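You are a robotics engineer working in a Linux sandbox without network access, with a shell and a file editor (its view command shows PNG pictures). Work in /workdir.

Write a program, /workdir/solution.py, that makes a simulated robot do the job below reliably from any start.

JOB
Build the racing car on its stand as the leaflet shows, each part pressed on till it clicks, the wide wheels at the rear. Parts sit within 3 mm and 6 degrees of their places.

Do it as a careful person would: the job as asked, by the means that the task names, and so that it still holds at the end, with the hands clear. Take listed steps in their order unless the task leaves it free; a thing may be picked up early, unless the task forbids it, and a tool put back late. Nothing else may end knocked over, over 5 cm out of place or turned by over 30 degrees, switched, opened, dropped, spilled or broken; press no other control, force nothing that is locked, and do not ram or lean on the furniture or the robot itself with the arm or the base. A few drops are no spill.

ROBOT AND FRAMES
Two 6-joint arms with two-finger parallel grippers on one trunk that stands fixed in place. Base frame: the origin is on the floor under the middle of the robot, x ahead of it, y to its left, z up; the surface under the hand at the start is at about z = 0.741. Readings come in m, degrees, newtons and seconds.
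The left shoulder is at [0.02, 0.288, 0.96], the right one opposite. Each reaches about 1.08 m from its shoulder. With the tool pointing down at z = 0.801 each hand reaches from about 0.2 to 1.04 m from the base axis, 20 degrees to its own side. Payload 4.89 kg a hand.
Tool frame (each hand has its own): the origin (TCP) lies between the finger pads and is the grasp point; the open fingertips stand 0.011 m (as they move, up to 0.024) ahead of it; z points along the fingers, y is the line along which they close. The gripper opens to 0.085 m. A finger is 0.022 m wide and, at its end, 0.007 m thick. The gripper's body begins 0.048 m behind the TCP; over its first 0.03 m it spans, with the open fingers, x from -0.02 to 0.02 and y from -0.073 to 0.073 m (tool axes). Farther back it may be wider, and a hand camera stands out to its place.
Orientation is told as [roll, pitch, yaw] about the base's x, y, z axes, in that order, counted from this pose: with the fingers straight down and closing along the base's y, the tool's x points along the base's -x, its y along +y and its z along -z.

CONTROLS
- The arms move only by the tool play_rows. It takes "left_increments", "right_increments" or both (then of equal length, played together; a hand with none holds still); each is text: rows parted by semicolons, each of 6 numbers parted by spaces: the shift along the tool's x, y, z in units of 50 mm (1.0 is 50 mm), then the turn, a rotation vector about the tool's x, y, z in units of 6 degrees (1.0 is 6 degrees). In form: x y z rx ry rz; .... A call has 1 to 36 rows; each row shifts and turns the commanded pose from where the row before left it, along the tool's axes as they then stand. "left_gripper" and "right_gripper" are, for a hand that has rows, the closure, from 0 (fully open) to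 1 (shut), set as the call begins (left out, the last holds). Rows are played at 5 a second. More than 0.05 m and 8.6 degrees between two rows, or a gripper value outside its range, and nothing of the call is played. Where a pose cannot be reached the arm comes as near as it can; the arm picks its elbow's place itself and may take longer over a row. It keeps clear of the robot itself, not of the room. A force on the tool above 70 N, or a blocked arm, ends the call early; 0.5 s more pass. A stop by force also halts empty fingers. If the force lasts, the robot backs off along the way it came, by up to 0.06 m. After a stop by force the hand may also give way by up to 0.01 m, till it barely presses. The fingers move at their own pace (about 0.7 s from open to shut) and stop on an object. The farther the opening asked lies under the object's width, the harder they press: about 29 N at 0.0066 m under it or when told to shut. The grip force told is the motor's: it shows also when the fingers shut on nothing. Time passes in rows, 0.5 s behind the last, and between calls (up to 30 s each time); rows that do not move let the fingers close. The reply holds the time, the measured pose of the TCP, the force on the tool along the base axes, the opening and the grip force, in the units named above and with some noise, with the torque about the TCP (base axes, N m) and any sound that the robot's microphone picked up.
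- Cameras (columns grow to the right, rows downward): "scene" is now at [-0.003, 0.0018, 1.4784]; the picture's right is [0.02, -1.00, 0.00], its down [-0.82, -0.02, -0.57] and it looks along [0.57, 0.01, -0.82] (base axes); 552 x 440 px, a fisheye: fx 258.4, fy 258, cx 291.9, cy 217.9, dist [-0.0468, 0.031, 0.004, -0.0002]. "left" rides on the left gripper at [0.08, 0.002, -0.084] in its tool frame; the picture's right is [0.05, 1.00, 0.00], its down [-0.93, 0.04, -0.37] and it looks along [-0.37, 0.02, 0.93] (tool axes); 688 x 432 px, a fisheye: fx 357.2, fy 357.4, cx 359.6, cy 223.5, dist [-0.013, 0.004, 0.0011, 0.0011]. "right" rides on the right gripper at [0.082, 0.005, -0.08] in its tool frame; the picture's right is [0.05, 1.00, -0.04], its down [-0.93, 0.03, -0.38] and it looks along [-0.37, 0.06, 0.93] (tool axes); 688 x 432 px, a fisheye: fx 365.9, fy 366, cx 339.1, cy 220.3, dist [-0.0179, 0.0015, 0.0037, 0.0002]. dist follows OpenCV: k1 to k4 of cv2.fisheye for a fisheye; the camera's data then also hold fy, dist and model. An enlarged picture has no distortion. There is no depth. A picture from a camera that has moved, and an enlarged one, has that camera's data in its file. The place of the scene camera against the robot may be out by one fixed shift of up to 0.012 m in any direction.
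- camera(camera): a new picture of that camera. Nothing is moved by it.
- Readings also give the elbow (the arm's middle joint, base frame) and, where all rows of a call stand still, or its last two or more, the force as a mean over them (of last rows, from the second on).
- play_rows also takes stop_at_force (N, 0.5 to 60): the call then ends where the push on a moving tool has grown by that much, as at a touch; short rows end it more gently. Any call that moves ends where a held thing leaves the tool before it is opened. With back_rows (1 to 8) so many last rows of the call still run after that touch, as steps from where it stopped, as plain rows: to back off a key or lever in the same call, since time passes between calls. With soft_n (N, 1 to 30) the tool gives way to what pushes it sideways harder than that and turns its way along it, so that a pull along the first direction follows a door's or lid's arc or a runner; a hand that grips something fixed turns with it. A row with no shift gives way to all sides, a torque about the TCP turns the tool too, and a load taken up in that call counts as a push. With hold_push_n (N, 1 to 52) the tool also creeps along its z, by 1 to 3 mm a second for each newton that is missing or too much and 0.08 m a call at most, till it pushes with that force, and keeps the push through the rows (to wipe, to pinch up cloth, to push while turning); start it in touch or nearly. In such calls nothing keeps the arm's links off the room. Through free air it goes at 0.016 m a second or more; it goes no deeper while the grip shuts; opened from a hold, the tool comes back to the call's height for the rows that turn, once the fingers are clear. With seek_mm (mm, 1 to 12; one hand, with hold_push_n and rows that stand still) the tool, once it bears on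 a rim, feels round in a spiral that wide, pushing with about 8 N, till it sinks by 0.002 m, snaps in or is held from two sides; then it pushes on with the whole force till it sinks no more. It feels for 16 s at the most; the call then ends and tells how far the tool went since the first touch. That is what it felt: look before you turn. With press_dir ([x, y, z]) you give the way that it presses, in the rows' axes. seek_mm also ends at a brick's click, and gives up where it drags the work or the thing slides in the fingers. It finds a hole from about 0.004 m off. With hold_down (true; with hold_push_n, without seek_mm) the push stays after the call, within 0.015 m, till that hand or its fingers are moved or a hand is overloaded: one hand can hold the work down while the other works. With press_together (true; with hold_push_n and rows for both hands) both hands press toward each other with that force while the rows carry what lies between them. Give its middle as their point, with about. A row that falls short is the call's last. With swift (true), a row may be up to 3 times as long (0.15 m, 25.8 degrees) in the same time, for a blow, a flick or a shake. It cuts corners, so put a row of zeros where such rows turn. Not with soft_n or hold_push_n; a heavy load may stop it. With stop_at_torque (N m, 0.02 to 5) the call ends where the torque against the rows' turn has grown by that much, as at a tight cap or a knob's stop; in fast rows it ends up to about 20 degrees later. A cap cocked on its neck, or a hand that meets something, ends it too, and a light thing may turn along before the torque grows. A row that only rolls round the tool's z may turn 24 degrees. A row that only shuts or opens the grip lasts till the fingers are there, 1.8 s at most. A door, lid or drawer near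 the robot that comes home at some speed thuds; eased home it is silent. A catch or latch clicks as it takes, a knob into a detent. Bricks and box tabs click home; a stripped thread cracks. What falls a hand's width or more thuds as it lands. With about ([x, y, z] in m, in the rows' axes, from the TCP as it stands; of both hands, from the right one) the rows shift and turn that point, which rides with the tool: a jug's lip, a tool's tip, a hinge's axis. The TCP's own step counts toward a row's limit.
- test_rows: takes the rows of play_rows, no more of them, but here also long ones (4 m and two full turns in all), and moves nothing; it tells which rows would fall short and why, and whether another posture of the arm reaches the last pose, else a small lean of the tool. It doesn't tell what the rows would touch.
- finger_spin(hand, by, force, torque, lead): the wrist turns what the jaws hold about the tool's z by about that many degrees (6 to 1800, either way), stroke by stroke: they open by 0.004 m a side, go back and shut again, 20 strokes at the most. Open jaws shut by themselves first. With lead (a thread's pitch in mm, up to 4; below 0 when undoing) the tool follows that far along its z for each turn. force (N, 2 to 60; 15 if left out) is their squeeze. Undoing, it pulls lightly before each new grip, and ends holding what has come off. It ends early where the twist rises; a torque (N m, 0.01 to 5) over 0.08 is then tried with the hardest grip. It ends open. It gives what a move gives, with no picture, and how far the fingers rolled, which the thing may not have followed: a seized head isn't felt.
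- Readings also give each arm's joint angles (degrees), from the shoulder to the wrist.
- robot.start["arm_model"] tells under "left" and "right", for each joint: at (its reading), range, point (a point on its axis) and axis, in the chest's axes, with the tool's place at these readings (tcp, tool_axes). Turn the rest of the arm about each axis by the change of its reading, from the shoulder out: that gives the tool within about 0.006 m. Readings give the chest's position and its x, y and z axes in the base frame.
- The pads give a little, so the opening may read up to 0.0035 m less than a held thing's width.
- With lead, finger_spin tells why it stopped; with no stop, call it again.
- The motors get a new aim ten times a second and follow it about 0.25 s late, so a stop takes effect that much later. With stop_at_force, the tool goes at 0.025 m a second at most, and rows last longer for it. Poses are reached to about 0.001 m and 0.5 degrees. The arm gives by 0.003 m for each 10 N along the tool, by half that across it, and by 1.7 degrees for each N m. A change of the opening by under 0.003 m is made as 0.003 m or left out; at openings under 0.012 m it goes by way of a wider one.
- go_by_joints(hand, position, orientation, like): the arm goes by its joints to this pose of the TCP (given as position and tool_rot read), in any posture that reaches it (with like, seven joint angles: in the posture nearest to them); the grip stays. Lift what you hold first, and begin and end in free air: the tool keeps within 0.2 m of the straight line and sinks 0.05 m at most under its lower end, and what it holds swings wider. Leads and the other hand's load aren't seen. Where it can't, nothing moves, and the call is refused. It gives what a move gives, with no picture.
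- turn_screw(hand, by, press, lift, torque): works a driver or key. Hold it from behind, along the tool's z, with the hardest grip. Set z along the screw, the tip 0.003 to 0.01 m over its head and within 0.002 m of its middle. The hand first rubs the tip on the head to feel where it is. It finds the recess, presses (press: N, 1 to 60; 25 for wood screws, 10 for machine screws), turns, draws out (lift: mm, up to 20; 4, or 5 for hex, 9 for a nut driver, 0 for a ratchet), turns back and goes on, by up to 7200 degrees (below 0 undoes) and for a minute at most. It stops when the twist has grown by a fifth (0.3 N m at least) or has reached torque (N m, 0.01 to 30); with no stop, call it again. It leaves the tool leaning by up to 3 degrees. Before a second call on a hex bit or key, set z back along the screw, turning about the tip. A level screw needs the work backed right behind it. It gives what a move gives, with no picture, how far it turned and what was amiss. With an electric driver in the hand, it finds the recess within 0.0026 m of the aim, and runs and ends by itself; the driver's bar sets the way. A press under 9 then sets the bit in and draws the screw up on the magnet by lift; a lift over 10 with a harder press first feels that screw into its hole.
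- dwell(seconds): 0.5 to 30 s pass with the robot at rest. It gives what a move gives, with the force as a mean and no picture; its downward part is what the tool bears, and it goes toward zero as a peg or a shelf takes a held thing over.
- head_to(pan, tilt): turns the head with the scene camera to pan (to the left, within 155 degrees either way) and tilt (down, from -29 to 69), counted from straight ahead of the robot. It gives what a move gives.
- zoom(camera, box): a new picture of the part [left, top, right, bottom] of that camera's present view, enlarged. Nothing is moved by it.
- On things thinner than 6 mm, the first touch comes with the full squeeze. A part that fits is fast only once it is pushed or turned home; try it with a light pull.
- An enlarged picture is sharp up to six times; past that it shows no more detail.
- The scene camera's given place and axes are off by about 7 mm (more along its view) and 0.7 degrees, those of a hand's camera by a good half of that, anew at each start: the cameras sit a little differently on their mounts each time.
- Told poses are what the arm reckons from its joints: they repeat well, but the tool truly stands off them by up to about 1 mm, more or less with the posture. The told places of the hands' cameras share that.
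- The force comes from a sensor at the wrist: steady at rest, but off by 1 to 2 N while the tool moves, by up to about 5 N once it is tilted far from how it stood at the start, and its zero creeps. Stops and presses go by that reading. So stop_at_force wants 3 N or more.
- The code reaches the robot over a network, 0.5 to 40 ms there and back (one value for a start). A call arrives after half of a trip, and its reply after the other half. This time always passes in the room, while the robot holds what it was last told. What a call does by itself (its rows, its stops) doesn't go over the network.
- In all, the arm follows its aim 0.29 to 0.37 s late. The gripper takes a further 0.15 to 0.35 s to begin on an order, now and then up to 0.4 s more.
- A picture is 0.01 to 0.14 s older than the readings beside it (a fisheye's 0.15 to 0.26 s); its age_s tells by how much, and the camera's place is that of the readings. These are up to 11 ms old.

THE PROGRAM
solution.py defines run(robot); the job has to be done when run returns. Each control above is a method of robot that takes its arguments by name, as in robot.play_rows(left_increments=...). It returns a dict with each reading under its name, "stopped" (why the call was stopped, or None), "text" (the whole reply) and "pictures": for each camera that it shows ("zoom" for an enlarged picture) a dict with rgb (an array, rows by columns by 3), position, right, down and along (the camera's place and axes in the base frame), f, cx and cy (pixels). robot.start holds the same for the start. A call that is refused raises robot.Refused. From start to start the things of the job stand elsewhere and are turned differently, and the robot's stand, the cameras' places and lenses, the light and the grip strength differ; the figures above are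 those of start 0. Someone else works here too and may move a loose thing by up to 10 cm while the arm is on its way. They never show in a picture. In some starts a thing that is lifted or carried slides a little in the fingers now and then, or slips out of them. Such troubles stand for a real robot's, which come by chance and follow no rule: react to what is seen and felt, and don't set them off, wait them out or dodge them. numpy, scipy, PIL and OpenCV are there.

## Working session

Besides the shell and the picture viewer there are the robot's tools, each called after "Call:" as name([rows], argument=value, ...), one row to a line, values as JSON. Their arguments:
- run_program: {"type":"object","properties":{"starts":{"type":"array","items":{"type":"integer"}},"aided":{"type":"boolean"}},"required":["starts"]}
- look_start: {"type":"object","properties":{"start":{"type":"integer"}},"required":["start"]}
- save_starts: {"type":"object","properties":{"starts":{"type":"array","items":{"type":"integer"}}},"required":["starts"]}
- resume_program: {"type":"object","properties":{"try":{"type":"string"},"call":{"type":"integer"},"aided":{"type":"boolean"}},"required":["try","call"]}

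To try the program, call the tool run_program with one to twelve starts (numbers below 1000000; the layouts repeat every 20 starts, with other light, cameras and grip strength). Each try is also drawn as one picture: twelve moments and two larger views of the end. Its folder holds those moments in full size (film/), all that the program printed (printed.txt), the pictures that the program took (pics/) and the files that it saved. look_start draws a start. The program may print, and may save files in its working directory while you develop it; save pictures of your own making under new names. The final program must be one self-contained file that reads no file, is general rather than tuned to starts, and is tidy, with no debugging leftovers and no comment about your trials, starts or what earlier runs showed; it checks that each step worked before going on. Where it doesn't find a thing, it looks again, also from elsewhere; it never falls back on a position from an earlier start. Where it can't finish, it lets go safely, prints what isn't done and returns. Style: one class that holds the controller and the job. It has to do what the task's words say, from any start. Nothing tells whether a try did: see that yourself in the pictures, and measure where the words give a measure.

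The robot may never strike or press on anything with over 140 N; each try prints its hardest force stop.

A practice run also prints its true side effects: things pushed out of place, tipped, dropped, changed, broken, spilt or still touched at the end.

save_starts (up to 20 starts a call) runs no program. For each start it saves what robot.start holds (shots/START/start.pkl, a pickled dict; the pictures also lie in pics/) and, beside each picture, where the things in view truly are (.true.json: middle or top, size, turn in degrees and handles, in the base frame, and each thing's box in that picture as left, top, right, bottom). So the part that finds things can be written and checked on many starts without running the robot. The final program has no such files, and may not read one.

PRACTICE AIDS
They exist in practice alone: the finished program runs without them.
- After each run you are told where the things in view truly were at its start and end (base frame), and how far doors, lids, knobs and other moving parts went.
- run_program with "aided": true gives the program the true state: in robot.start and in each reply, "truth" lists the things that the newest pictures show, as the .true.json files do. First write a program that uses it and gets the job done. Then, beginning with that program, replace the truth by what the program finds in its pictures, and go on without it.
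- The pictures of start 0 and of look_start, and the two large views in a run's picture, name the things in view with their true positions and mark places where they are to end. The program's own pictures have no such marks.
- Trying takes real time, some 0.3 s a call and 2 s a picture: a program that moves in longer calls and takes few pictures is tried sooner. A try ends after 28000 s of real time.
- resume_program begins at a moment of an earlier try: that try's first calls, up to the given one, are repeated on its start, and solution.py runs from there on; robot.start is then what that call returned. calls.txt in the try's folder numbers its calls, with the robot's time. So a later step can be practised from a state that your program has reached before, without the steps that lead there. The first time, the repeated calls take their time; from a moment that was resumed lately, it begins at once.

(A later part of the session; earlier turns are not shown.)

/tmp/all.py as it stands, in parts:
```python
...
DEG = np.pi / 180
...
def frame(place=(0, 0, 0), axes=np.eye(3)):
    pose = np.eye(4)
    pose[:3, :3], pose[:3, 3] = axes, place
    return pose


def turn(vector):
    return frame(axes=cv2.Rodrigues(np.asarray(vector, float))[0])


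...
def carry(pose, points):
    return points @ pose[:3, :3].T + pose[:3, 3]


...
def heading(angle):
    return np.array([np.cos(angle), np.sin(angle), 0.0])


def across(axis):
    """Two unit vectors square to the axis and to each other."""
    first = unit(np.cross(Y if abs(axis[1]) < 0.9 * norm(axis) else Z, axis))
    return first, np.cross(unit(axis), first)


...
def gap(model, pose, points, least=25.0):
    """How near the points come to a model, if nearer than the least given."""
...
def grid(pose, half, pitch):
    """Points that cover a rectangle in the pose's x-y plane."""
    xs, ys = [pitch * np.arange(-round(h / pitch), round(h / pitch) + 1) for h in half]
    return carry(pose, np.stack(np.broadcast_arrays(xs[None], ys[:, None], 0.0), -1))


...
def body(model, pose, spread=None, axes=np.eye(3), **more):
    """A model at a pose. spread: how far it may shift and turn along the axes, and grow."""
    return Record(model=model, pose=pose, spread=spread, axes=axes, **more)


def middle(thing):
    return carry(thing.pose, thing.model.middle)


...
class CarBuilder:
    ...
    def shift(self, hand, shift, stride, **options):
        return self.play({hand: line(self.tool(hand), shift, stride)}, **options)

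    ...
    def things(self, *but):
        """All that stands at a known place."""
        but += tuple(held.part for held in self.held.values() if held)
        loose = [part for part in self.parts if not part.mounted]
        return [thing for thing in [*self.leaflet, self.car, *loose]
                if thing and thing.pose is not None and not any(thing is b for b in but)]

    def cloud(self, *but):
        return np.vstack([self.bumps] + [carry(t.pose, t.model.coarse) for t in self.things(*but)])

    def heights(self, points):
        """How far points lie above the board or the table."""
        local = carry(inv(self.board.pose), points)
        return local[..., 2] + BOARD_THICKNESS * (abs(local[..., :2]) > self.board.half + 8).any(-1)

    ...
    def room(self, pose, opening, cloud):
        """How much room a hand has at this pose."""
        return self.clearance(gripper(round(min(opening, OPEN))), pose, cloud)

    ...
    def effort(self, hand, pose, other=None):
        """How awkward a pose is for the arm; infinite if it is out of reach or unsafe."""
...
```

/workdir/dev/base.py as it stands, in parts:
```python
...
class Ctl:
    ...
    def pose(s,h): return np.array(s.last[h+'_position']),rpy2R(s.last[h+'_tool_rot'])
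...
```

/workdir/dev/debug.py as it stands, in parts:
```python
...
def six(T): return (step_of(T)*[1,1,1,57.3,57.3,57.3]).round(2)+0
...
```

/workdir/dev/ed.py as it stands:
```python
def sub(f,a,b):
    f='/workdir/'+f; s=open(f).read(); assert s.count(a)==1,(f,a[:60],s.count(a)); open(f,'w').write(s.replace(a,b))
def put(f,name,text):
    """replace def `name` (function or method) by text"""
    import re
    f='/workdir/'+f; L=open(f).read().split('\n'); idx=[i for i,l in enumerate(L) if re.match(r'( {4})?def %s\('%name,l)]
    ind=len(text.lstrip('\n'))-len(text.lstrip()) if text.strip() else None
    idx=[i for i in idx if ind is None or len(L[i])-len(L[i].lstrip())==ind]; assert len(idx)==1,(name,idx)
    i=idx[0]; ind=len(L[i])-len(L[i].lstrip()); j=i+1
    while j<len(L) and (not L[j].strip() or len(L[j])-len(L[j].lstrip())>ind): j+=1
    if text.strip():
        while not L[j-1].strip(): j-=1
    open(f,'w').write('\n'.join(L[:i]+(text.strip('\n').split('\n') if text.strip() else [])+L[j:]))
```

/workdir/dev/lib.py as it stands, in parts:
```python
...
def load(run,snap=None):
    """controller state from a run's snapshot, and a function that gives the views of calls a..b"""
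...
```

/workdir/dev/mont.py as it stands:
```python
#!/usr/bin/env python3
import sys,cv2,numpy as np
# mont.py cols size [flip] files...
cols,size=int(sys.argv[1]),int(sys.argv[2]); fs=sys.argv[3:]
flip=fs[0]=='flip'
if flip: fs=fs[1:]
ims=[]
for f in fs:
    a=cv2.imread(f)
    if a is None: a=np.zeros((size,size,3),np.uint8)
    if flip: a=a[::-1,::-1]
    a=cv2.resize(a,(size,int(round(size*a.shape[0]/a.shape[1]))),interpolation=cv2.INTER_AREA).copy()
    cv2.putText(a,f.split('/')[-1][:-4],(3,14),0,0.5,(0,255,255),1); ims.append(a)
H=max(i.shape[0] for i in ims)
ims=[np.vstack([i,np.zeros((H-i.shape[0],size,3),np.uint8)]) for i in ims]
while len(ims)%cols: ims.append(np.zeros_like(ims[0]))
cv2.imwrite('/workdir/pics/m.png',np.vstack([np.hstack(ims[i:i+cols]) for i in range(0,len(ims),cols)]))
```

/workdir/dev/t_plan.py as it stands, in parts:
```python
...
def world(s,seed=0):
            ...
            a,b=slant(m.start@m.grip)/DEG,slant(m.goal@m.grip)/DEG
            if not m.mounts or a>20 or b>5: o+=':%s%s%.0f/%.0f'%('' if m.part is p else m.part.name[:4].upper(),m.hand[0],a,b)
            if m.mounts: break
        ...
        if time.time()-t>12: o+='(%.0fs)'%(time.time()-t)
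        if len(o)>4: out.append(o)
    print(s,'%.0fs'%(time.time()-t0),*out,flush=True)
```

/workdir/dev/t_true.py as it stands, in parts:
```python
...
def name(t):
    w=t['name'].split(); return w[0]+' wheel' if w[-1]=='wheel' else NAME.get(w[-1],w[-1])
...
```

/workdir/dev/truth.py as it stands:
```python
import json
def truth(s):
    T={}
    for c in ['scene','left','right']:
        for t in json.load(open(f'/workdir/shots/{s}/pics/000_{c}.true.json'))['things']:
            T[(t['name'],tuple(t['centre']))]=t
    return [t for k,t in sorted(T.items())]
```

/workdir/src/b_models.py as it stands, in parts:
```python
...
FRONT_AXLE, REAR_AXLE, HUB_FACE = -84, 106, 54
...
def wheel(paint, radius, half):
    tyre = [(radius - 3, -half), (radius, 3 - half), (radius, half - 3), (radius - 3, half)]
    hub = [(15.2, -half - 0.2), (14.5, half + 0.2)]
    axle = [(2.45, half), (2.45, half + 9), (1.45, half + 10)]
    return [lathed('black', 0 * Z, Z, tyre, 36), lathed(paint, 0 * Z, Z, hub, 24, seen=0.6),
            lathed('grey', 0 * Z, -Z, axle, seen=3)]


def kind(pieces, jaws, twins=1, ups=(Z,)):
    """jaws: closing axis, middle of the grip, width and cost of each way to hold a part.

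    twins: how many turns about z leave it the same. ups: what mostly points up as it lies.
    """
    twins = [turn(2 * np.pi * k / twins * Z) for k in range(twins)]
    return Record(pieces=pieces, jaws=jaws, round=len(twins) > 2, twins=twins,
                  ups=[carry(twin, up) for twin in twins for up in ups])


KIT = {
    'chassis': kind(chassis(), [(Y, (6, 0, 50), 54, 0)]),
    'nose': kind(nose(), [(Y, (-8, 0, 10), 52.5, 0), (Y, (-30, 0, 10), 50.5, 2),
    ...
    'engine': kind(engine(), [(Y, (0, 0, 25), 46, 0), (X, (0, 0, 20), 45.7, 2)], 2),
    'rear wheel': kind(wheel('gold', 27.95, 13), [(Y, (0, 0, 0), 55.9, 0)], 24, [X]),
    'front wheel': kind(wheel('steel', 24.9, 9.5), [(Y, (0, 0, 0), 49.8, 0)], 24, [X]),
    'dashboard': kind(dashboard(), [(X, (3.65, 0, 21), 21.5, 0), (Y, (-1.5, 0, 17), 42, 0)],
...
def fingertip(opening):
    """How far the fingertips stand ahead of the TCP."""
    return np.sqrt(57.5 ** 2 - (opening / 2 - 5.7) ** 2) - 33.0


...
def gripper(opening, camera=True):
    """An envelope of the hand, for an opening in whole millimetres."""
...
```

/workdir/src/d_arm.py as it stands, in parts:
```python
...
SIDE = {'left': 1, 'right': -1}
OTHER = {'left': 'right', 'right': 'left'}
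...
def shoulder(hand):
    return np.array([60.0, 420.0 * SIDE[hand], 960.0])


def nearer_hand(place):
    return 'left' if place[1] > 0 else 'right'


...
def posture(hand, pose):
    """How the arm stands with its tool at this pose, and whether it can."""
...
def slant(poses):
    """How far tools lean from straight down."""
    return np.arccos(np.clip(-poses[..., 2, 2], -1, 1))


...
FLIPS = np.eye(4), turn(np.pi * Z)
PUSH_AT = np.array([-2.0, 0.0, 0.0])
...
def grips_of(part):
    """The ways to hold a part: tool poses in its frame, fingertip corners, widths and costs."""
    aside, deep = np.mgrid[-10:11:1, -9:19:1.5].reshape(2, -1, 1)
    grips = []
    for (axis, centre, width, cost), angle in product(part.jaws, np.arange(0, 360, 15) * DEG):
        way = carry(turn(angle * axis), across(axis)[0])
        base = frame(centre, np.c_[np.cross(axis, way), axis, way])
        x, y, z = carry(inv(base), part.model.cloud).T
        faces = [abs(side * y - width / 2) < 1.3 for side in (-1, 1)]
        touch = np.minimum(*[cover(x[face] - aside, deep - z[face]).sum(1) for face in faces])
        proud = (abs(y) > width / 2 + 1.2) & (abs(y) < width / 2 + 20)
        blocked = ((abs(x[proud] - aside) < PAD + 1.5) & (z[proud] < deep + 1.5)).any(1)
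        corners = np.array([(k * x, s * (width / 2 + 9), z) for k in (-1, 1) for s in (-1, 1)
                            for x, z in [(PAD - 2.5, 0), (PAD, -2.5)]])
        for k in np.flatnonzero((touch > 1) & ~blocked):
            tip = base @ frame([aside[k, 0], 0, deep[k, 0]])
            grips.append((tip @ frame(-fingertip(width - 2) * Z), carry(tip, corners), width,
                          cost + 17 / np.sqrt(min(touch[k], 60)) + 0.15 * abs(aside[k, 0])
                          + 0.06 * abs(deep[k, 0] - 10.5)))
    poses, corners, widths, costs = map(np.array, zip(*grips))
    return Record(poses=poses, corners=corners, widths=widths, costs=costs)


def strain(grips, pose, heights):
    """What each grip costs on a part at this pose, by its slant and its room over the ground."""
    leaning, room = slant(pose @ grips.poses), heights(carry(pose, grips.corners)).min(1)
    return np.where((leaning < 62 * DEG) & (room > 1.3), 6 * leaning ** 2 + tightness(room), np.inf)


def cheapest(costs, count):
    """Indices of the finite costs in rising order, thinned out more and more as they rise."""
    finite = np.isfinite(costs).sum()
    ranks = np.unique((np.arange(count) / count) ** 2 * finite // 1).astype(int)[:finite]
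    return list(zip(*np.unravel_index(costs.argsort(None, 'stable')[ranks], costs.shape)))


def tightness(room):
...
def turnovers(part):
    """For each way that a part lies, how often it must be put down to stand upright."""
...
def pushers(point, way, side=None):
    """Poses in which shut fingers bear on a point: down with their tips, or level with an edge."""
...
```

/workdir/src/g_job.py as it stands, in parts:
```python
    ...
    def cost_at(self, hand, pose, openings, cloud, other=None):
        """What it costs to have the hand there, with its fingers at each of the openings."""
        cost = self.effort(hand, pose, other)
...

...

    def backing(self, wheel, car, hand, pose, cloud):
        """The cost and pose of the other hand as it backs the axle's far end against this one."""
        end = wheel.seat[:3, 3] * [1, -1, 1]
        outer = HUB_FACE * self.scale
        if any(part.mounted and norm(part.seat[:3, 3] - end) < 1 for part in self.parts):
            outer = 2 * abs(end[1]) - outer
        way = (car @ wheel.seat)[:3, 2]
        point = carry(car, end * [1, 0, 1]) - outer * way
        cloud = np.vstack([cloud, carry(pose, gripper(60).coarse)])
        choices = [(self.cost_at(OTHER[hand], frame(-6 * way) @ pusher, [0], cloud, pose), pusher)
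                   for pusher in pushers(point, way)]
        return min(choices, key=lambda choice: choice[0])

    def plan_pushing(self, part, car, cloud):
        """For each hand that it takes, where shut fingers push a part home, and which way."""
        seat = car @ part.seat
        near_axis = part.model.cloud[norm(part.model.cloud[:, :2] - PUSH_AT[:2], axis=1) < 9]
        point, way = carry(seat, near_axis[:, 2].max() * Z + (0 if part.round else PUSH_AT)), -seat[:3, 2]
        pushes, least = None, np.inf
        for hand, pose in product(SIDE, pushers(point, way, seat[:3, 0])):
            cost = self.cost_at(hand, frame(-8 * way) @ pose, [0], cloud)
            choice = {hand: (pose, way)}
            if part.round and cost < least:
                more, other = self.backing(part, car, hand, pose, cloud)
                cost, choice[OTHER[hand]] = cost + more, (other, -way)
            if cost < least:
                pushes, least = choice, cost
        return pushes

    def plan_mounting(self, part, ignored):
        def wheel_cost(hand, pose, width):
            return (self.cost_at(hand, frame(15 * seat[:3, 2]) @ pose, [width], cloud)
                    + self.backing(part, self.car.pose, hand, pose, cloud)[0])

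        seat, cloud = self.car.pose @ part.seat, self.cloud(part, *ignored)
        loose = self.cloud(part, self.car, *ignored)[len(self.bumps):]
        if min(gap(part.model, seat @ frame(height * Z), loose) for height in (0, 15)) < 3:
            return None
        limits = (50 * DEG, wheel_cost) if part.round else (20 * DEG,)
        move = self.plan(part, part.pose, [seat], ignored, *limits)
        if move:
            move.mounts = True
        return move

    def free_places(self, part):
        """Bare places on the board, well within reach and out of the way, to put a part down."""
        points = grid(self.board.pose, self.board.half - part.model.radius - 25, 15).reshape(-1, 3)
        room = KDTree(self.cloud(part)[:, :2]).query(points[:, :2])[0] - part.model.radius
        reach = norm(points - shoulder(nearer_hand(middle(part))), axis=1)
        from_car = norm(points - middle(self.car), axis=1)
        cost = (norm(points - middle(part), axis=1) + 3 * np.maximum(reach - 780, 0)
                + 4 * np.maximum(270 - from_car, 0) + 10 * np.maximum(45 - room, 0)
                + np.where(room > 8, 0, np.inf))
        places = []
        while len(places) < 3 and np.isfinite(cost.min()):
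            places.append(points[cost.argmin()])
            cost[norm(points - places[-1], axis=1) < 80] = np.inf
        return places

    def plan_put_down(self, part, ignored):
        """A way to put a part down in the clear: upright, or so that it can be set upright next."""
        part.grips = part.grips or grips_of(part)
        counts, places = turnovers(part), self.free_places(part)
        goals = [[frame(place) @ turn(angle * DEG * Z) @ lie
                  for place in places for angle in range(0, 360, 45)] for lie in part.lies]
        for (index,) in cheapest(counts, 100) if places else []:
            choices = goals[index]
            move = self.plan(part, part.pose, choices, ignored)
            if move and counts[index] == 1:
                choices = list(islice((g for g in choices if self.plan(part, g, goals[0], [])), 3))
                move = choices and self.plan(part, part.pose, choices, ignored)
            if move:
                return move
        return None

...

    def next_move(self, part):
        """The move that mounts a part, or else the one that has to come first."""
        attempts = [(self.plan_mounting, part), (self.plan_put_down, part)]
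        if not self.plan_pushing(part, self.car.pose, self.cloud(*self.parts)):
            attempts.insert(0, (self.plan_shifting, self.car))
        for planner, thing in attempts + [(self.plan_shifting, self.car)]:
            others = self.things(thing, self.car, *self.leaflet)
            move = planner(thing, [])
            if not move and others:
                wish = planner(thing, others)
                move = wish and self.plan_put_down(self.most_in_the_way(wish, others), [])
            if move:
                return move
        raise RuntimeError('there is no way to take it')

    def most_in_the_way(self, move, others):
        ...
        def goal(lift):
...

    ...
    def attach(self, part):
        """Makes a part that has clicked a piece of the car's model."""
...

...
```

```bash
cd /workdir/runs/021_start0 && grep -A8 -E '^(410) ' log.txt | cut -c1-290; grep -A5 -E '^(429) ' log.txt | cut -c1-230; cd /workdir/dev; cat > t_tmp.py <<'E'
from lib import *
d,views=load('021')
for p in d.parts[9:]:
    seat=d.car.pose@p.seat; cloud=d.cloud(*d.parts); print(p.name,seat[:3,3].round())
    point,way=carry(seat,p.model.cloud[:,2].max()*Z),-seat[:3,2]
    for h in SIDE:
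        print('  ',h,*['%.1f/%.0f/%.0f/%.1f'%(d.effort(h,q),posture(h,q).roll/DEG,d.room(frame(-8*way)@q,0,cloud),d.backing(p,d.car.pose,h,q,cloud)[0]) for q in pushers(point,way)])
E
python3 t_tmp.py; ./mont.py 2 520 ../runs/021_start0/v0409* ../runs/021_start0/v0400*
```

```text
410 play t906 left_i=3 stop_a=6 l p[654.2 -74.  807.6] r[  0.2 -15.  -20.3] F[-0.3 -0.4  0.1] T[ 0.05 -0.07 -0.03] w52.3 g26  
411 play t908 left_i=3 stop_a=6 l p[654.2 -75.  808.9] r[  0.2 -15.  -20.3] F[ 0.2 -0.5 -0.2] T[ 0.05  0.01 -0.03] w52.3 g26  
412 play t912 left_i=26 stop_a=6 l p[665.9 -80.  808.8] r[  0.2 -15.  -20.2] F[-1.9  0.  -0.6] T[ 0.03 -0.01  0.  ] w52.3 g26 stopped in row 19 (left hand): force 
##   touch at [ 0.48 -0.97  0.11 -0.17  0.16 -0.03] tries 1
413 play t914 left_i=5 right_=5 l p[666.4 -79.7 808.8] r[  0.2 -14.6 -20.2] F[-11.9   4.2   1.9] T[0.01 0.1  0.08] w52.3 g27 r p[ 790.4 -125.6  810.5] r[ -0.2  19.5 -20.4] F[11.5 -4.6 -0.2] T[ 0.06 -0.18 -0.05] w0.0 g19  ['heard: snap']
414 play t915 left_i=5 right_=5 l p[666.  -79.2 808.6] r[  0.2 -14.8 -20.2] F[-2.5  1.2 -2. ] T[0.01 0.06 0.02] w52.3 g26 r p[ 789.9 -125.8  810.3] r[ -0.2  20.1 -20.4] F[ 3.1 -1.2 -0.3] T[ 0.13  0.02 -0.09] w0.0 g19  
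##   press True peak 13 steps 1 sunk -0.2 after [-2.5  1.2 -2. ]
415 play t917 right_=4 r p[ 795.2 -127.7  810.2] r[ -0.2  20.2 -20.4] F[-0.4 -0.5 -0.4] T[ 0.11 -0.04 -0.08] w0.0 g23  
416 play t918 left_i=4 left_g=0.31 l p[666.2 -79.3 808.5] r[  0.3 -15.1 -20.2] F[0.2 0.  0.3] T[-0.01  0.03 -0.02] w58.1 g0  
429 play t956 right_=21 stop_a=6 r p[758.6 -14.6 811.1] r[ 0.3  0.  69.8] F[ 0.5 -0.3 -0.5] T[ 0.07  0.07 -0.03] w64.0 g0  
430 play t957 right_=3 stop_a=6 r p[758.7 -14.8 810.3] r[ 0.3  0.  69.8] F[ 0.5 -0.5 -0.5] T[ 0.1   0.07 -0.03] w64.0 g0  
431 play t960 right_=6 right_=0.53 r p[758.5 -14.8 810.4] r[ 0.3  0.  69.7] F[0.1 0.1 0.2] T[-0.07  0.45 -0.1 ] w53.8 g28  
432 play t961 right_=4 right_=0.3 r p[758.5 -14.8 810.4] r[ 0.3  0.  69.7] F[ 1.1 -0.4 -0.3] T[ 0.1   0.16 -0.02] w60.5 g0  
433 play t965 right_=14 r p[758.2 -14.7 883.9] r[ 0.3  0.  69.7] F[ 0.6 -0.6 -0.6] T[ 0.09  0.09 -0.03] w60.5 g0  
## TROUBLE pick:1947 pick:1690 the fingers did not close on it as meant
rear wheel [668. -80. 791.]
   left 1.8/-170/8/2.4 0.1/10/8/1.6 1.7/-170/8/1.3 0.1/10/8/1.3 1.7/-170/9/1.2 0.1/10/9/1.2 inf/-171/10/1.2 0.1/9/10/1.2
   right 0.8/139/8/inf 0.1/-41/8/inf 0.8/137/8/inf 0.1/-43/8/inf 0.8/136/9/inf 0.1/-44/9/inf 0.8/138/10/inf 0.1/-42/10/inf
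front wheel [732.  85. 791.]
   left inf/176/25/inf 0.1/-4/25/inf inf/176/25/inf 0.1/-4/25/inf inf/176/25/inf 0.1/-4/25/inf inf/176/25/inf 0.1/-4/25/inf
   right 0.8/129/25/inf 0.2/-51/25/inf 0.7/128/25/inf 0.2/-52/25/inf 0.7/127/25/inf 0.2/-53/25/inf 0.8/129/25/inf 0.2/-51/25/inf
rear wheel [ 784. -123.  791.]
   left inf/8/25/1.6 inf/-172/25/1.6 inf/7/25/1.6 inf/-173/25/1.6 inf/6/25/1.5 inf/-174/15/1.5 inf/5/15/1.5 inf/-175/-4/1.5
   right 0.2/-30/25/0.9 1.2/150/25/0.9 0.4/-27/25/0.9 1.5/153/25/0.9 inf/-23/25/1.0 inf/157/15/1.0 inf/-19/15/1.0 inf/161/-4/1.0
front wheel [842.  44. 791.]
   left inf/-3/25/4.3 inf/177/25/4.3 inf/-3/25/4.2 inf/177/3/4.2 inf/-2/25/4.4 inf/178/-15/4.4 inf/-2/-15/inf inf/178/-15/inf
   right inf/-40/25/0.9 inf/140/25/0.9 inf/-36/25/0.8 inf/144/3/0.8 inf/-32/25/0.8 inf/148/-15/0.8 inf/-27/-15/0.8 inf/153/-15/0.8
```

View /workdir/pics/m.png

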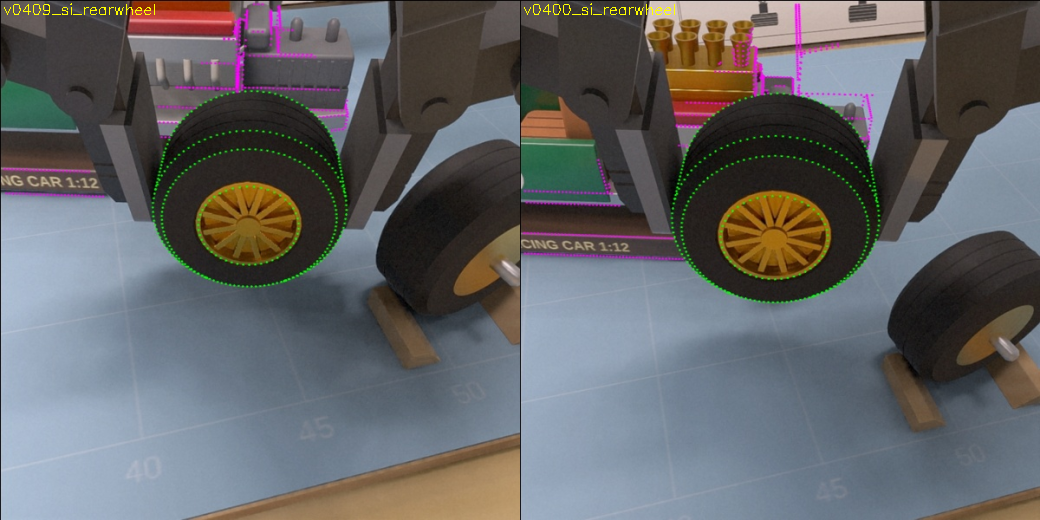

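```bash
cd /workdir/dev; python3 - <<'E'
from ed import *
sub('src/b_models.py',"[(Y, (6, 0, 50), 54, 0)]","[(Y, (6, 0, 50), 56, 0)]")
put('src/d_arm.py','pushers','''
def pushers(point, way, side=Z):
    """Poses in which shut fingers, leaning toward the side, bear on a point with a rounded corner."""
    if side[2] > 0.5:
        angles = product((0, 20, -20, 40, -40), (82, 68, 50))
    else:
        angles = [(0, 0), *product((0, 180), (15, 30))]
    poses = []
    for swing, lean in angles:
        upright = frame(point - 4.7 * way, np.c_[side, np.cross(way, side), way])
        corner = frame([-6.25 * (lean > 0), 0, 4.7 - fingertip(0)])
        poses += [upright @ turn(swing * DEG * Z) @ turn(-lean * DEG * Y) @ corner @ flip
                  for flip in FLIPS]
    return sorted(poses, key=slant)
''')
sub('src/d_arm.py',"""    for (axis, centre, width, cost), angle in product(part.jaws, np.arange(0, 360, 15) * DEG):
        way = carry(turn(angle * axis), across(axis)[0])
""","""    for family, (jaw, angle) in enumerate(product(part.jaws, range(0, 360, 15))):
        axis, centre, width, cost = jaw
        way = carry(turn(angle * DEG * axis), across(axis)[0])
""")
sub('src/d_arm.py',"""+ 0.06 * abs(deep[k, 0] - 10.5)))
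    poses, corners, widths, costs = map(np.array, zip(*grips))
    return Record(poses=poses, corners=corners, widths=widths, costs=costs)""","""+ 0.06 * abs(deep[k, 0] - 10.5), family))
    poses, corners, widths, costs, families = map(np.array, zip(*grips))
    return Record(poses=poses, corners=corners, widths=widths, costs=costs,
                  families=[np.flatnonzero(families == family) for family in np.unique(families)])""")
sub('src/d_arm.py','''fingertip corners, widths and costs."""''','''fingertip corners, widths and costs.

    The grips of one family differ only by a small shift.
    """''')
put('src/d_arm.py','cheapest','''
def cheapest(costs, count):
    """Indices of the finite costs in rising order, thinned out more and more as they rise."""
    finite = np.isfinite(costs).sum()
    ranks = np.unique((np.arange(count) / count) ** 2 * finite // 1).astype(int)[:finite]
    return costs.argsort(kind='stable')[ranks]
''')
sub('src/b_models.py',"""def kind(pieces""","""def diameters(width):
    return [(heading(angle * DEG), (0, 0, 0), width, 0) for angle in (90, 75, 105, 60, 120)]


def kind(pieces""")
sub('src/b_models.py',"[(Y, (0, 0, 0), 55.9, 0)]","diameters(55.9)")
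sub('src/b_models.py',"[(Y, (0, 0, 0), 49.8, 0)]","diameters(49.8)")
put('src/g_job.py','plan','''
    def plan(self, part, start, goals, ignored, extra=lambda *_: 0):
        """The easiest way to take a part to one of the goals, which differ in place and yaw only."""
        @lru_cache(maxsize=None)
        def reaching(hand, flip, k):
            poses = np.array(goals) @ grips.poses[k] @ FLIPS[flip]
            each = ways + [self.effort(hand, pose) for pose in poses]
            more = extra(hand, poses[0], grips.widths[k]) if np.isfinite(each.min()) else 0
            return each + more, ways + more

        @lru_cache(maxsize=None)
        def placing(hand, flip, first, k):
            (bounds, more), width, best = reaching(hand, flip, first), grips.widths[k], (np.inf, 0)
            for j in bounds.argsort():
                if bounds[j] + 0.5 < best[0]:
                    pose = goals[j] @ grips.poses[k] @ FLIPS[flip]
                    best = min(best, (more[j] + self.cost_at(hand, pose, [width, width + 6], there), j))
            return best

        grips = part.grips = part.grips or grips_of(part)
        there = self.cloud(part, *ignored)
        here = np.vstack([there, carry(start, part.model.coarse)])
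        ways = norm((np.array(goals) - start)[:, :3, 3], axis=1) / 100
        at_goal, choices = grips.costs + strain(grips, goals[0], self.heights), []
        for pose in start @ part.twins:
            costs = at_goal + strain(grips, pose, self.heights)
            choices += [(costs, pose, rows[cheapest(costs[rows], 30)], rows[at_goal[rows].argmin()])
                        for rows in grips.families if np.isfinite(costs[rows].min())]
        choices.sort(key=lambda choice: choice[0][choice[2][0]])
        move, least = None, np.inf
        for (costs, pose, rows, first), hand, flip in product(choices, SIDE, (0, 1)):
            if costs[rows[0]] + 1 >= least:
                break
            bound = 0.5 + self.effort(hand, pose @ grips.poses[first] @ FLIPS[flip])
            for k in rows:
                if (costs[k] + bound >= least
                        or costs[k] + bound + reaching(hand, flip, first)[0].min() >= least):
                    break
                grip, width = grips.poses[k] @ FLIPS[flip], grips.widths[k]
                cost, opening = min((costs[k] + self.cost_at(hand, pose @ grip, [wider], here), wider)
                                    for wider in (width + 14, width + 8))
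                more, j = placing(hand, flip, first, k) if cost < least else (0, 0)
                if cost + more < least:
                    least = cost + more
                    move = Record(part=part, hand=hand, grip=grip, width=width, opening=opening,
                                  start=pose, goal=goals[j], mounts=False, cost=least)
        return move
''')
put('src/g_job.py','backing','''
    def backing(self, wheel, car, hand, pose, cloud):
        """The cost and pose of the other hand as it backs the axle's far end against this one."""
        end = wheel.seat[:3, 3] * [1, -1, 1]
        outer = HUB_FACE * self.scale
        if any(part.mounted and norm(part.seat[:3, 3] - end) < 1 for part in self.parts):
            outer = 2 * abs(end[1]) - outer
        way = (car @ wheel.seat)[:3, 2]
        cloud = np.vstack([cloud, carry(pose, gripper(60).coarse)])
        least, best = np.inf, None
        for pusher in pushers(carry(car, end * [1, 0, 1]) - outer * way, way):
            cost = 2 * slant(pusher) ** 2
            if cost + 0.5 < least:
                cost += self.cost_at(OTHER[hand], frame(-6 * way) @ pusher, [0], cloud, pose)
                if cost < least:
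                    least, best = cost, pusher
        return least, best
''')
put('src/g_job.py','plan_pushing','''
    def plan_pushing(self, part, car, cloud):
        """For each hand that it takes, where shut fingers push a part home, and which way."""
        seat = car @ part.seat
        spot, side = (0 * Z, Z) if part.round else (PUSH_AT, seat[:3, 1])
        top = part.model.cloud[norm((part.model.cloud - spot)[:, :2], axis=1) < 9, 2].max()
        pushes, least, way = None, np.inf, -seat[:3, 2]
        for pose, hand in product(pushers(carry(seat, spot + top * Z), way, side), SIDE):
            cost = 4 * slant(pose) ** 2 + self.cost_at(hand, frame(-8 * way) @ pose, [0], cloud)
            choice = {hand: (pose, way)}
            if part.round:
                more, other = np.inf, None
                if cost + 1.5 < least:
                    more, other = self.backing(part, car, hand, pose, cloud)
                cost, choice[OTHER[hand]] = cost + more, (other, -way)
            if cost < least:
                pushes, least = choice, cost
        return pushes
''')
put('src/g_job.py','plan_mounting','''
    def plan_mounting(self, part, ignored, start=None):
        def extra(hand, pose, width):
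            if slant(pose) > (50 if part.round else 32) * DEG:
                return np.inf
            if not part.round:
                return 25 * slant(pose) ** 2
            return (self.cost_at(hand, frame(15 * seat[:3, 2]) @ pose, [width], cloud)
                    + self.backing(part, self.car.pose, hand, pose, cloud)[0])

        seat, cloud = self.car.pose @ part.seat, self.cloud(part, *ignored)
        loose = self.cloud(part, self.car, *ignored)[len(self.bumps):]
        if min(gap(part.model, seat @ frame(height * Z), loose) for height in (0, 15)) < 3:
            return None
        move = self.plan(part, part.pose if start is None else start, [seat], ignored, extra)
        if move:
            move.mounts = True
        return move
''')
sub('src/g_job.py',"for (index,) in cheapest(","for index in cheapest(")
sub('src/g_job.py',"""        if not self.plan_pushing(part, self.car.pose, self.cloud(*self.parts)):
""","""        if not (self.plan_pushing(part, self.car.pose, self.cloud(*self.parts))
                and self.plan_mounting(part, self.parts, self.car.pose @ part.seat)):
""")
sub('dev/t_plan.py',"if not m.mounts or a>20 or b>5: o+=':%s%s%.0f/%.0f'%('' if m.part is p else m.part.name[:4].upper(),m.hand[0],a,b)","if not m.mounts or a>20 or b>5 or m.cost>12: o+=':%s%s%.0f/%.0fc%.0f'%('' if m.part is p else m.part.name[:4].upper(),m.hand[0].upper() if m.mounts else m.hand[0],a,b,m.cost)")
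sub('dev/t_plan.py',"print(s,","print(s,six(d.car.pose)[[0,1,5]].astype(int),")
E
python3 t_plan.py "range(0,20,2)" 0 > o1 & python3 t_plan.py "range(1,20,2)" 0; wait; cat o1
```

```text
1 [ 646 -116 -101] 87s radi:CHASr0/0c4:CHASr0/0c4:CHASr0/0c4:CHASr0/0c5:CHASr0/0c4(19s) dash:l45/45c18 hoop:R0/0c15 wing:r40/45c22 rear:R15/15c12 fron:FRONl0/0c5(12s) rear:R33/15c13(14s)
3 [618 -26  95] 65s radi:HOOPl0/0c5:HOOPl0/0c4:HOOPl0/0c4:HOOPl0/0c4:HOOPl0/0c4 dash:l45/45c18 hoop:L0/0c16 wing:r40/45c23 rear:L15/15c10 rear:L15/15c9 fron:L0/15c10
5 [ 741  -94 -117] 58s radi:SEATl0/0c5:SEATl0/0c5:SEATl0/0c5:SEATl0/0c5:SEATl0/0c5 dash:r45/45c20 hoop:L0/0c17 wing:r39/45c22 rear:REARr0/0c6 rear:R15/15c9 fron:R0/15c10
7 [728  14  46] 56s dash:r30/60c22 hoop:L15/15c19 inta:R0/0c12 wing:r40/45c22:L15/15c14 rear:R15/21c12 rear:L15/15c11
9 [ 811 -160 -103] 44s radi:l44/45c24 seat:L30/30c23 dash:l45/45c18 hoop:R0/0c16 wing:r39/45c23 rear:L30/15c22 fron:L0/15c10 rear:R15/15c10 fron:R0/15c10
11 [ 706 -103   93] 77s radi:l29/60c24:R0/0c12 dash:l30/60c22 hoop:R15/15c17(12s) wing:r39/45c22 nose:R15/15c13 rear:FRONr0/0c8:R15/21c12(24s) rear:R15/15c9 fron:L0/15c10
13 [694 -69  62] 65s radi:r29/60c23 dash:r0/0c11:r45/45c18 hoop:L0/0c16 wing:r40/45c22 rear:R15/21c11 rear:L21/15c14
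15 [809 -25 -89] 59s radi:l1/1c9:l29/60c24 dash:l0/0c13:l30/60c20 hoop:L0/0c20 wing:r40/45c22:r0/0c5:r0/0c4:r0/0c4:r0/0c4 nose:L15/15c19 rear:L0/15c12 rear:R0/15c11 fron:L0/15c10
17 [772  29 -83] 57s radi:SEATl0/0c5:L59/30c32 dash:l30/60c23 engi:R15/15c9 hoop:L0/0c16 wing:r40/45c22:r0/0c4:r0/0c4:r0/0c4:r0/0c4 rear:L0/15c11 fron:R0/15c10 rear:R0/15c11
Still running in the background as job /tmp/bash_jobs.1000/97286a81f963 (pid 4539).
```

```bash
cd /workdir/dev; cat > t_tmp.py <<'E'
from t_plan import *
for s in (1,3,5):
    d=world(s); p=d.parts[0]; print(s,middle(p),p.pose[:3,:3].round(1).tolist(),carry(inv(d.board.pose),middle(p)),d.board.half,sorted((round(gap(p.model,p.pose,carry(t.pose,t.model.coarse),200)),getattr(t,'name','leaf')) for t in d.things(p))[:3],gap(p.model,p.pose,d.bumps,200))
for s in (15,17):
    d=world(s); p=d.parts[7]
    for q in d.parts[:7]: d.attach(q)
    for k in range(2):
        m=d.next_move(p); p.pose=m.goal
    m=d.plan_mounting(p,d.parts,d.car.pose@p.seat)
    print(s,six(p.pose),six(d.car.pose@p.seat),m.hand,m.width,six(m.grip),m.cost)
E
python3 t_tmp.py; cat o1
```

```text
1 [911.    41.   754.65] [[0.0, 1.0, -0.2], [-0.0, 0.2, 1.0], [1.0, 0.0, 0.0]] [191.76 272.35  -6.35] [163.5 400. ] [(60, 'leaf'), (119, 'nose'), (163, 'seat')] 200.0
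3 [601.   370.   748.67] [[-0.0, -1.0, 0.1], [0.0, -0.1, -1.0], [1.0, 0.0, 0.0]] [-24.57 311.48   5.67] [167.  403.5] [(14, 'hoop'), (42, 'nose'), (59, 'dashboard')] 72.21904150926211
5 [862.   183.   758.91] [[0.0, -0.8, -0.6], [0.0, 0.6, -0.8], [1.0, -0.0, 0.0]] [ 81.89 295.71   5.91] [170.5 410.5] [(37, 'nose'), (38, 'seat'), (99, 'hoop')] 135.91371948340765
15 [ 799.95 -364.55  753.      0.      0.     90.01] [ 811.17 -149.52  807.06    0.      0.    -89.01] right 32.63044982698962 [  -0.39    0.     52.34  127.29 -127.29    0.  ] 5.3664314555461115
17 [ 794.59 -319.38  744.      0.      0.     90.01] [786.74 -91.06 796.51   0.     0.   -83.01] right 31.694809688581316 [  -0.38    0.     51.34  127.29 -127.29    0.  ] 5.614085226795836
0 [ 760   -8 -111] 63s radi:HOOPl0/0c5:HOOPl0/0c4:HOOPl0/0c4:HOOPl0/0c4:HOOPl0/0c4 dash:l0/0c11:l45/45c21 hoop:L0/0c16 wing:r39/45c23 rear:L0/15c12 rear:R21/15c11 fron:R0/15c10
2 [ 685   14 -171] 93s radi:l1/1c8:L59/30c33 dash:l45/45c18 hoop:L0/0c16 wing:r24/60c23 rear:R41/41c19(27s) rear:FRONl0/0c6:R15/15c8(21s)
4 [ 762 -154   66] 59s radi:l1/1c8:l29/60c28:R15/15c15(18s) dash:l45/45c15 hoop:L0/0c17 wing:r24/60c24 nose:L15/15c16 rear:R15/21c12 rear:L15/15c11
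6 [ 774 -169 -113] 54s radi:l29/60c23 seat:L15/15c19 dash:l0/0c9:l45/45c17 hoop:R0/0c16 wing:r24/60c22 nose:L15/15c13 rear:REARr0/0c6:L30/15c17 fron:L15/15c8 rear:R15/15c9
8 [ 706 -134 -102] 66s radi:l44/45c22 dash:l30/60c22 hoop:L15/15c20 wing:r39/45c21 rear:REARr0/0c6:L15/15c12(12s) rear:R15/15c9
10 [764   7  84] 59s radi:l44/45c24 dash:l0/0c9:l45/45c18 hoop:L0/0c16 inta:R15/15c16 gear:r15/15c10 wing:r39/45c23 rear:L0/15c12 fron:R0/0c12 rear:L15/15c13 fron:L0/15c11
12 [ 725  -48 -110] 60s radi:l1/1c12:l29/60c26 dash:l45/45c20 hoop:L0/0c17 wing:r39/45c22 rear:L15/15c11 rear:R15/15c9
14 [ 730 -107  -89] 55s radi:l44/45c22 dash:r45/45c20 hoop:R0/0c17 wing:r39/45c22 rear:L21/21c12 fron:R0/15c9 rear:R15/15c10
16 [812  54 -90] 50s radi:l44/45c24 dash:l45/45c17 engi:L15/15c15 hoop:L0/0c17 inta:R15/15c13 wing:r40/45c23 fron:R0/15c12 rear:L0/30c14 fron:L0/15c10
18 [ 758 -149 -107] 69s radi:HOOPl0/0c5:HOOPl0/0c4:HOOPl0/0c4:HOOPl0/0c4:HOOPl0/0c4(12s) seat:L0/0c16 dash:l0/0c8:r30/60c20 hoop:R15/15c21 wing:r45/61c21:R44/0c13 nose:l30/30c12 rear:L15/15c13 rear:R15/15c9
```

```bash
cd /workdir/dev; python3 - <<'E'
from ed import *
put('src/g_job.py','free_places','''
    def free_places(self, part, needed):
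        """Bare places on the board, well within reach and out of the way, to put a part down."""
        points = grid(self.board.pose, self.board.half - part.model.radius - 15, 15).reshape(-1, 3)
        taken = np.vstack([self.cloud(part), *(carry(n.pose, n.model.coarse) for n in needed)])
        taken = KDTree(taken[self.heights(taken) < 90, :2])
        room = taken.query(points[:, :2])[0] - part.model.radius
        reach = norm(points - shoulder(nearer_hand(middle(part))), axis=1)
        from_car = norm(points - middle(self.car), axis=1)
        cost = (norm(points - middle(part), axis=1) + 3 * np.maximum(reach - 780, 0)
                + 4 * np.maximum(250 - from_car, 0) + 10 * np.maximum(40 - room, 0)
                + np.where(room > 8, 0, np.inf))
        places = []
        while len(places) < 3 and np.isfinite(cost.min()):
            places.append(points[cost.argmin()])
            cost[norm(points - places[-1], axis=1) < 80] = np.inf
        return places
''')
put('src/g_job.py','plan_put_down','''
    def plan_put_down(self, part, ignored, needed=()):
        """A way to put a part down in the clear, so that it can be mounted or set upright next."""
        def leads_on(goal, count):
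            if needed or count > 1:
                return True
            if count:
                return self.plan(part, goal, goals[0], [])
            return self.plan_mounting(part, self.parts, goal)

        part.grips = part.grips or grips_of(part)
        counts, places = turnovers(part), self.free_places(part, needed)
        goals = [[frame(place) @ turn(angle * DEG * Z) @ lie
                  for place in places for angle in range(0, 360, 45)] for lie in part.lies]
        for index in counts.argsort(kind='stable'):
            choices = goals[index]
            while choices and (move := self.plan(part, part.pose, choices, ignored)):
                if leads_on(move.goal, counts[index]):
                    return move
                choices = [goal for goal in choices if goal is not move.goal]
        return None
''')
put('src/g_job.py','next_move','''
    def next_move(self, part):
        """The move that mounts a part, or else the one that has to come first."""
        attempts = [(self.plan_put_down, part)]
        if (part.pose @ part.twins)[:, 2, :3].dot(part.lies[0][2, :3]).max() > np.cos(50 * DEG):
            attempts.insert(0, (self.plan_mounting, part))
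        if not (self.plan_pushing(part, self.car.pose, self.cloud(*self.parts))
                and self.plan_mounting(part, self.parts, self.car.pose @ part.seat)):
            attempts.insert(0, (self.plan_shifting, self.car))
        for planner, thing in attempts:
            move = planner(thing, []) or self.make_room(planner, thing)
            if move:
                return move
        raise RuntimeError('there is no way to take it')
''')
put('src/g_job.py','most_in_the_way','''
    def make_room(self, planner, thing):
        """The move that takes away the loose part that most hinders a plan."""
        others = self.things(thing, self.car, *self.leaflet)
        wish = others and planner(thing, others)
        if not wish:
            return None
        hand, placed = gripper(round(wish.opening)), wish.goal @ wish.grip
        needed = [body(hand, wish.start @ wish.grip), body(hand, placed), body(thing.model, wish.goal)]
        if wish.mounts and thing.round:
            _, pusher = self.backing(thing, self.car.pose, wish.hand, placed, self.cloud(*self.parts))
            needed += [body(n.model, frame(15 * wish.goal[:3, 2]) @ n.pose) for n in needed[1:]]
            needed += [] if pusher is None else [body(gripper(0), pusher)]
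        nearest = min(others, key=lambda other: min(
            gap(n.model, n.pose, carry(other.pose, other.model.coarse), 100) for n in needed))
        return self.plan_put_down(nearest, [], needed)
''')
sub('dev/t_plan.py',"a>20 or b>5 or m.cost>12","a>25 or b>(25 if p.round else 5) or m.cost>18")
sub('dev/t_plan.py',"if len(o)>4:","if len(o)>4 and not(p.name in('wing','dashboard','radiator') and len(o)==14):")
E
timeout 570 python3 t_plan.py "range(0,20,2)" 0 > o1 & timeout 570 python3 t_plan.py "range(1,20,2)" 0; wait; cat o1
```

```text
1 [ 685 -195 -101] 52s radi FAIL(take it [911.  41. 755.])
3 [618 -26  95] 69s radi:l16/16c11:l44/45c22
5 [ 741  -94 -117] 54s rear:REARr0/0c6(12s)
7 [728  14  46] 52s hoop:L15/15c19 wing:r40/45c22:L15/15c14
9 [ 811 -160 -103] 39s seat:L30/30c23 rear:L30/15c22
11 [ 706 -103   93] 72s hoop:R15/15c17 nose:R15/15c13 rear:FRONl0/0c6(25s)
13 [694 -69  62] 66s dash:r0/0c11:r45/45c18
15 [809 -25 -89] 61s radi:l1/1c9:l29/60c25 dash:l0/0c11:l45/45c18 hoop:L0/0c20 nose:L15/15c19
17 [772  29 -83] 70s radi:l14/14c11:l44/45c24 engi:R15/15c9
0 [ 760   -8 -111] 57s radi:l1/1c9:l29/60c29 dash:l0/0c11:l45/45c18
2 [ 685   14 -171] 96s radi:l1/1c7:l29/60c23 rear:R41/41c19(29s) rear:FRONl0/0c6(21s)
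4 [ 762 -154   66] 53s radi:l1/1c8:r29/60c26(13s) nose:L15/15c16
6 [ 774 -169 -113] 47s seat:L15/15c19 dash:l0/0c8:l45/45c17 nose:L15/15c13 rear:REARr0/0c6:L30/15c17
8 [ 706 -134 -102] 56s hoop:L15/15c20 rear:REARr0/0c6
10 [764   7  84] 60s dash:l0/0c9:l30/60c19 inta:R15/15c16 gear:r15/15c10
12 [ 725  -48 -110] 70s radi:l1/1c13:l29/60c35(16s)
14 [ 730 -107  -89] 61s
16 [812  54 -90] 55s engi:L15/15c15 inta:R15/15c13 rear:L0/30c14
```

```bash
cd /workdir/dev; cat > t_tmp.py <<'E'
from t_plan import *
d=world(1); p=d.parts[0]
print(bool(d.plan_pushing(p,d.car.pose,d.cloud(*d.parts))),bool(d.plan_mounting(p,d.parts,d.car.pose@p.seat)))
P=d.free_places(p,[]); print(P)
g=p.grips
for pose in p.pose@p.twins:
  c=g.costs+strain(g,pose,d.heights)
  for rows in g.families:
    if np.isfinite(c[rows].min()):
        k=rows[c[rows].argmin()]; q=pose@g.poses[k]
        print(round(g.widths[k]),q[:3,2].round(2),'%.1f'%c[k],*['%s %.1f/%.0f/%.0f/%.1f'%(h[0],d.effort(h,q@f),posture(h,q@f).bend/DEG,posture(h,q@f).roll/DEG,d.room(q@f,g.widths[k]+8,d.cloud())) for h in SIDE for f in FLIPS])
  break
print(six(d.board.pose))
E
python3 t_tmp.py; python3 t_plan.py "[18]" 0 & python3 t_plan.py "[19]" 0; wait; ./mont.py 1 700 ../shots/1/pics/*scene.png
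```

```text
True True
[array([782.85,  74.11, 761.  ]), array([839.02, 141.14, 761.  ]), array([590.25, 104.61, 761.  ])]
25 [-0.05  0.26 -0.96] 10.3 l inf/0/-58/-5.7 l inf/0/122/-18.3 r inf/0/-95/-5.7 r inf/0/85/-18.3
25 [-0.1   0.5  -0.86] 10.7 l inf/0/-52/-10.9 l inf/0/128/-15.8 r inf/0/-92/-10.9 r inf/0/88/-15.8
25 [-0.14  0.7  -0.7 ] 10.5 l inf/0/-44/-19.5 l inf/0/136/-18.7 r inf/0/-87/-19.5 r inf/0/93/-18.7
25 [-0.17  0.86 -0.49] 14.0 l inf/0/-32/-37.9 l inf/0/148/-37.9 r inf/0/-81/-37.9 r inf/0/99/-37.9
25 [ 0.16 -0.84 -0.51] 13.4 l 0.3/54/-66/-41.0 l 0.6/54/114/-8.3 r inf/0/-128/-41.0 r inf/0/52/-8.3
25 [ 0.13 -0.69 -0.72] 10.6 l 0.3/51/-68/-8.7 l 0.6/51/112/-8.7 r inf/0/-116/-8.7 r inf/0/64/-8.7
25 [ 0.09 -0.48 -0.87] 9.1 l 0.4/43/-68/-8.4 l 0.7/43/112/-8.4 r inf/0/-109/-8.4 r inf/0/71/-8.4
[ 679. -198.  761.    0.    0.   -9.]
19 [ 781 -103 -100] 63s radi:l1/1c9:l29/60c27
18 [ 758 -149 -107] 81s radi:l1/1c8:r29/60c24(14s) dash:l0/0c8:l45/45c18(14s) hoop:R15/15c21 wing:r45/61c21:R29/15c13 nose:l30/30c13
```

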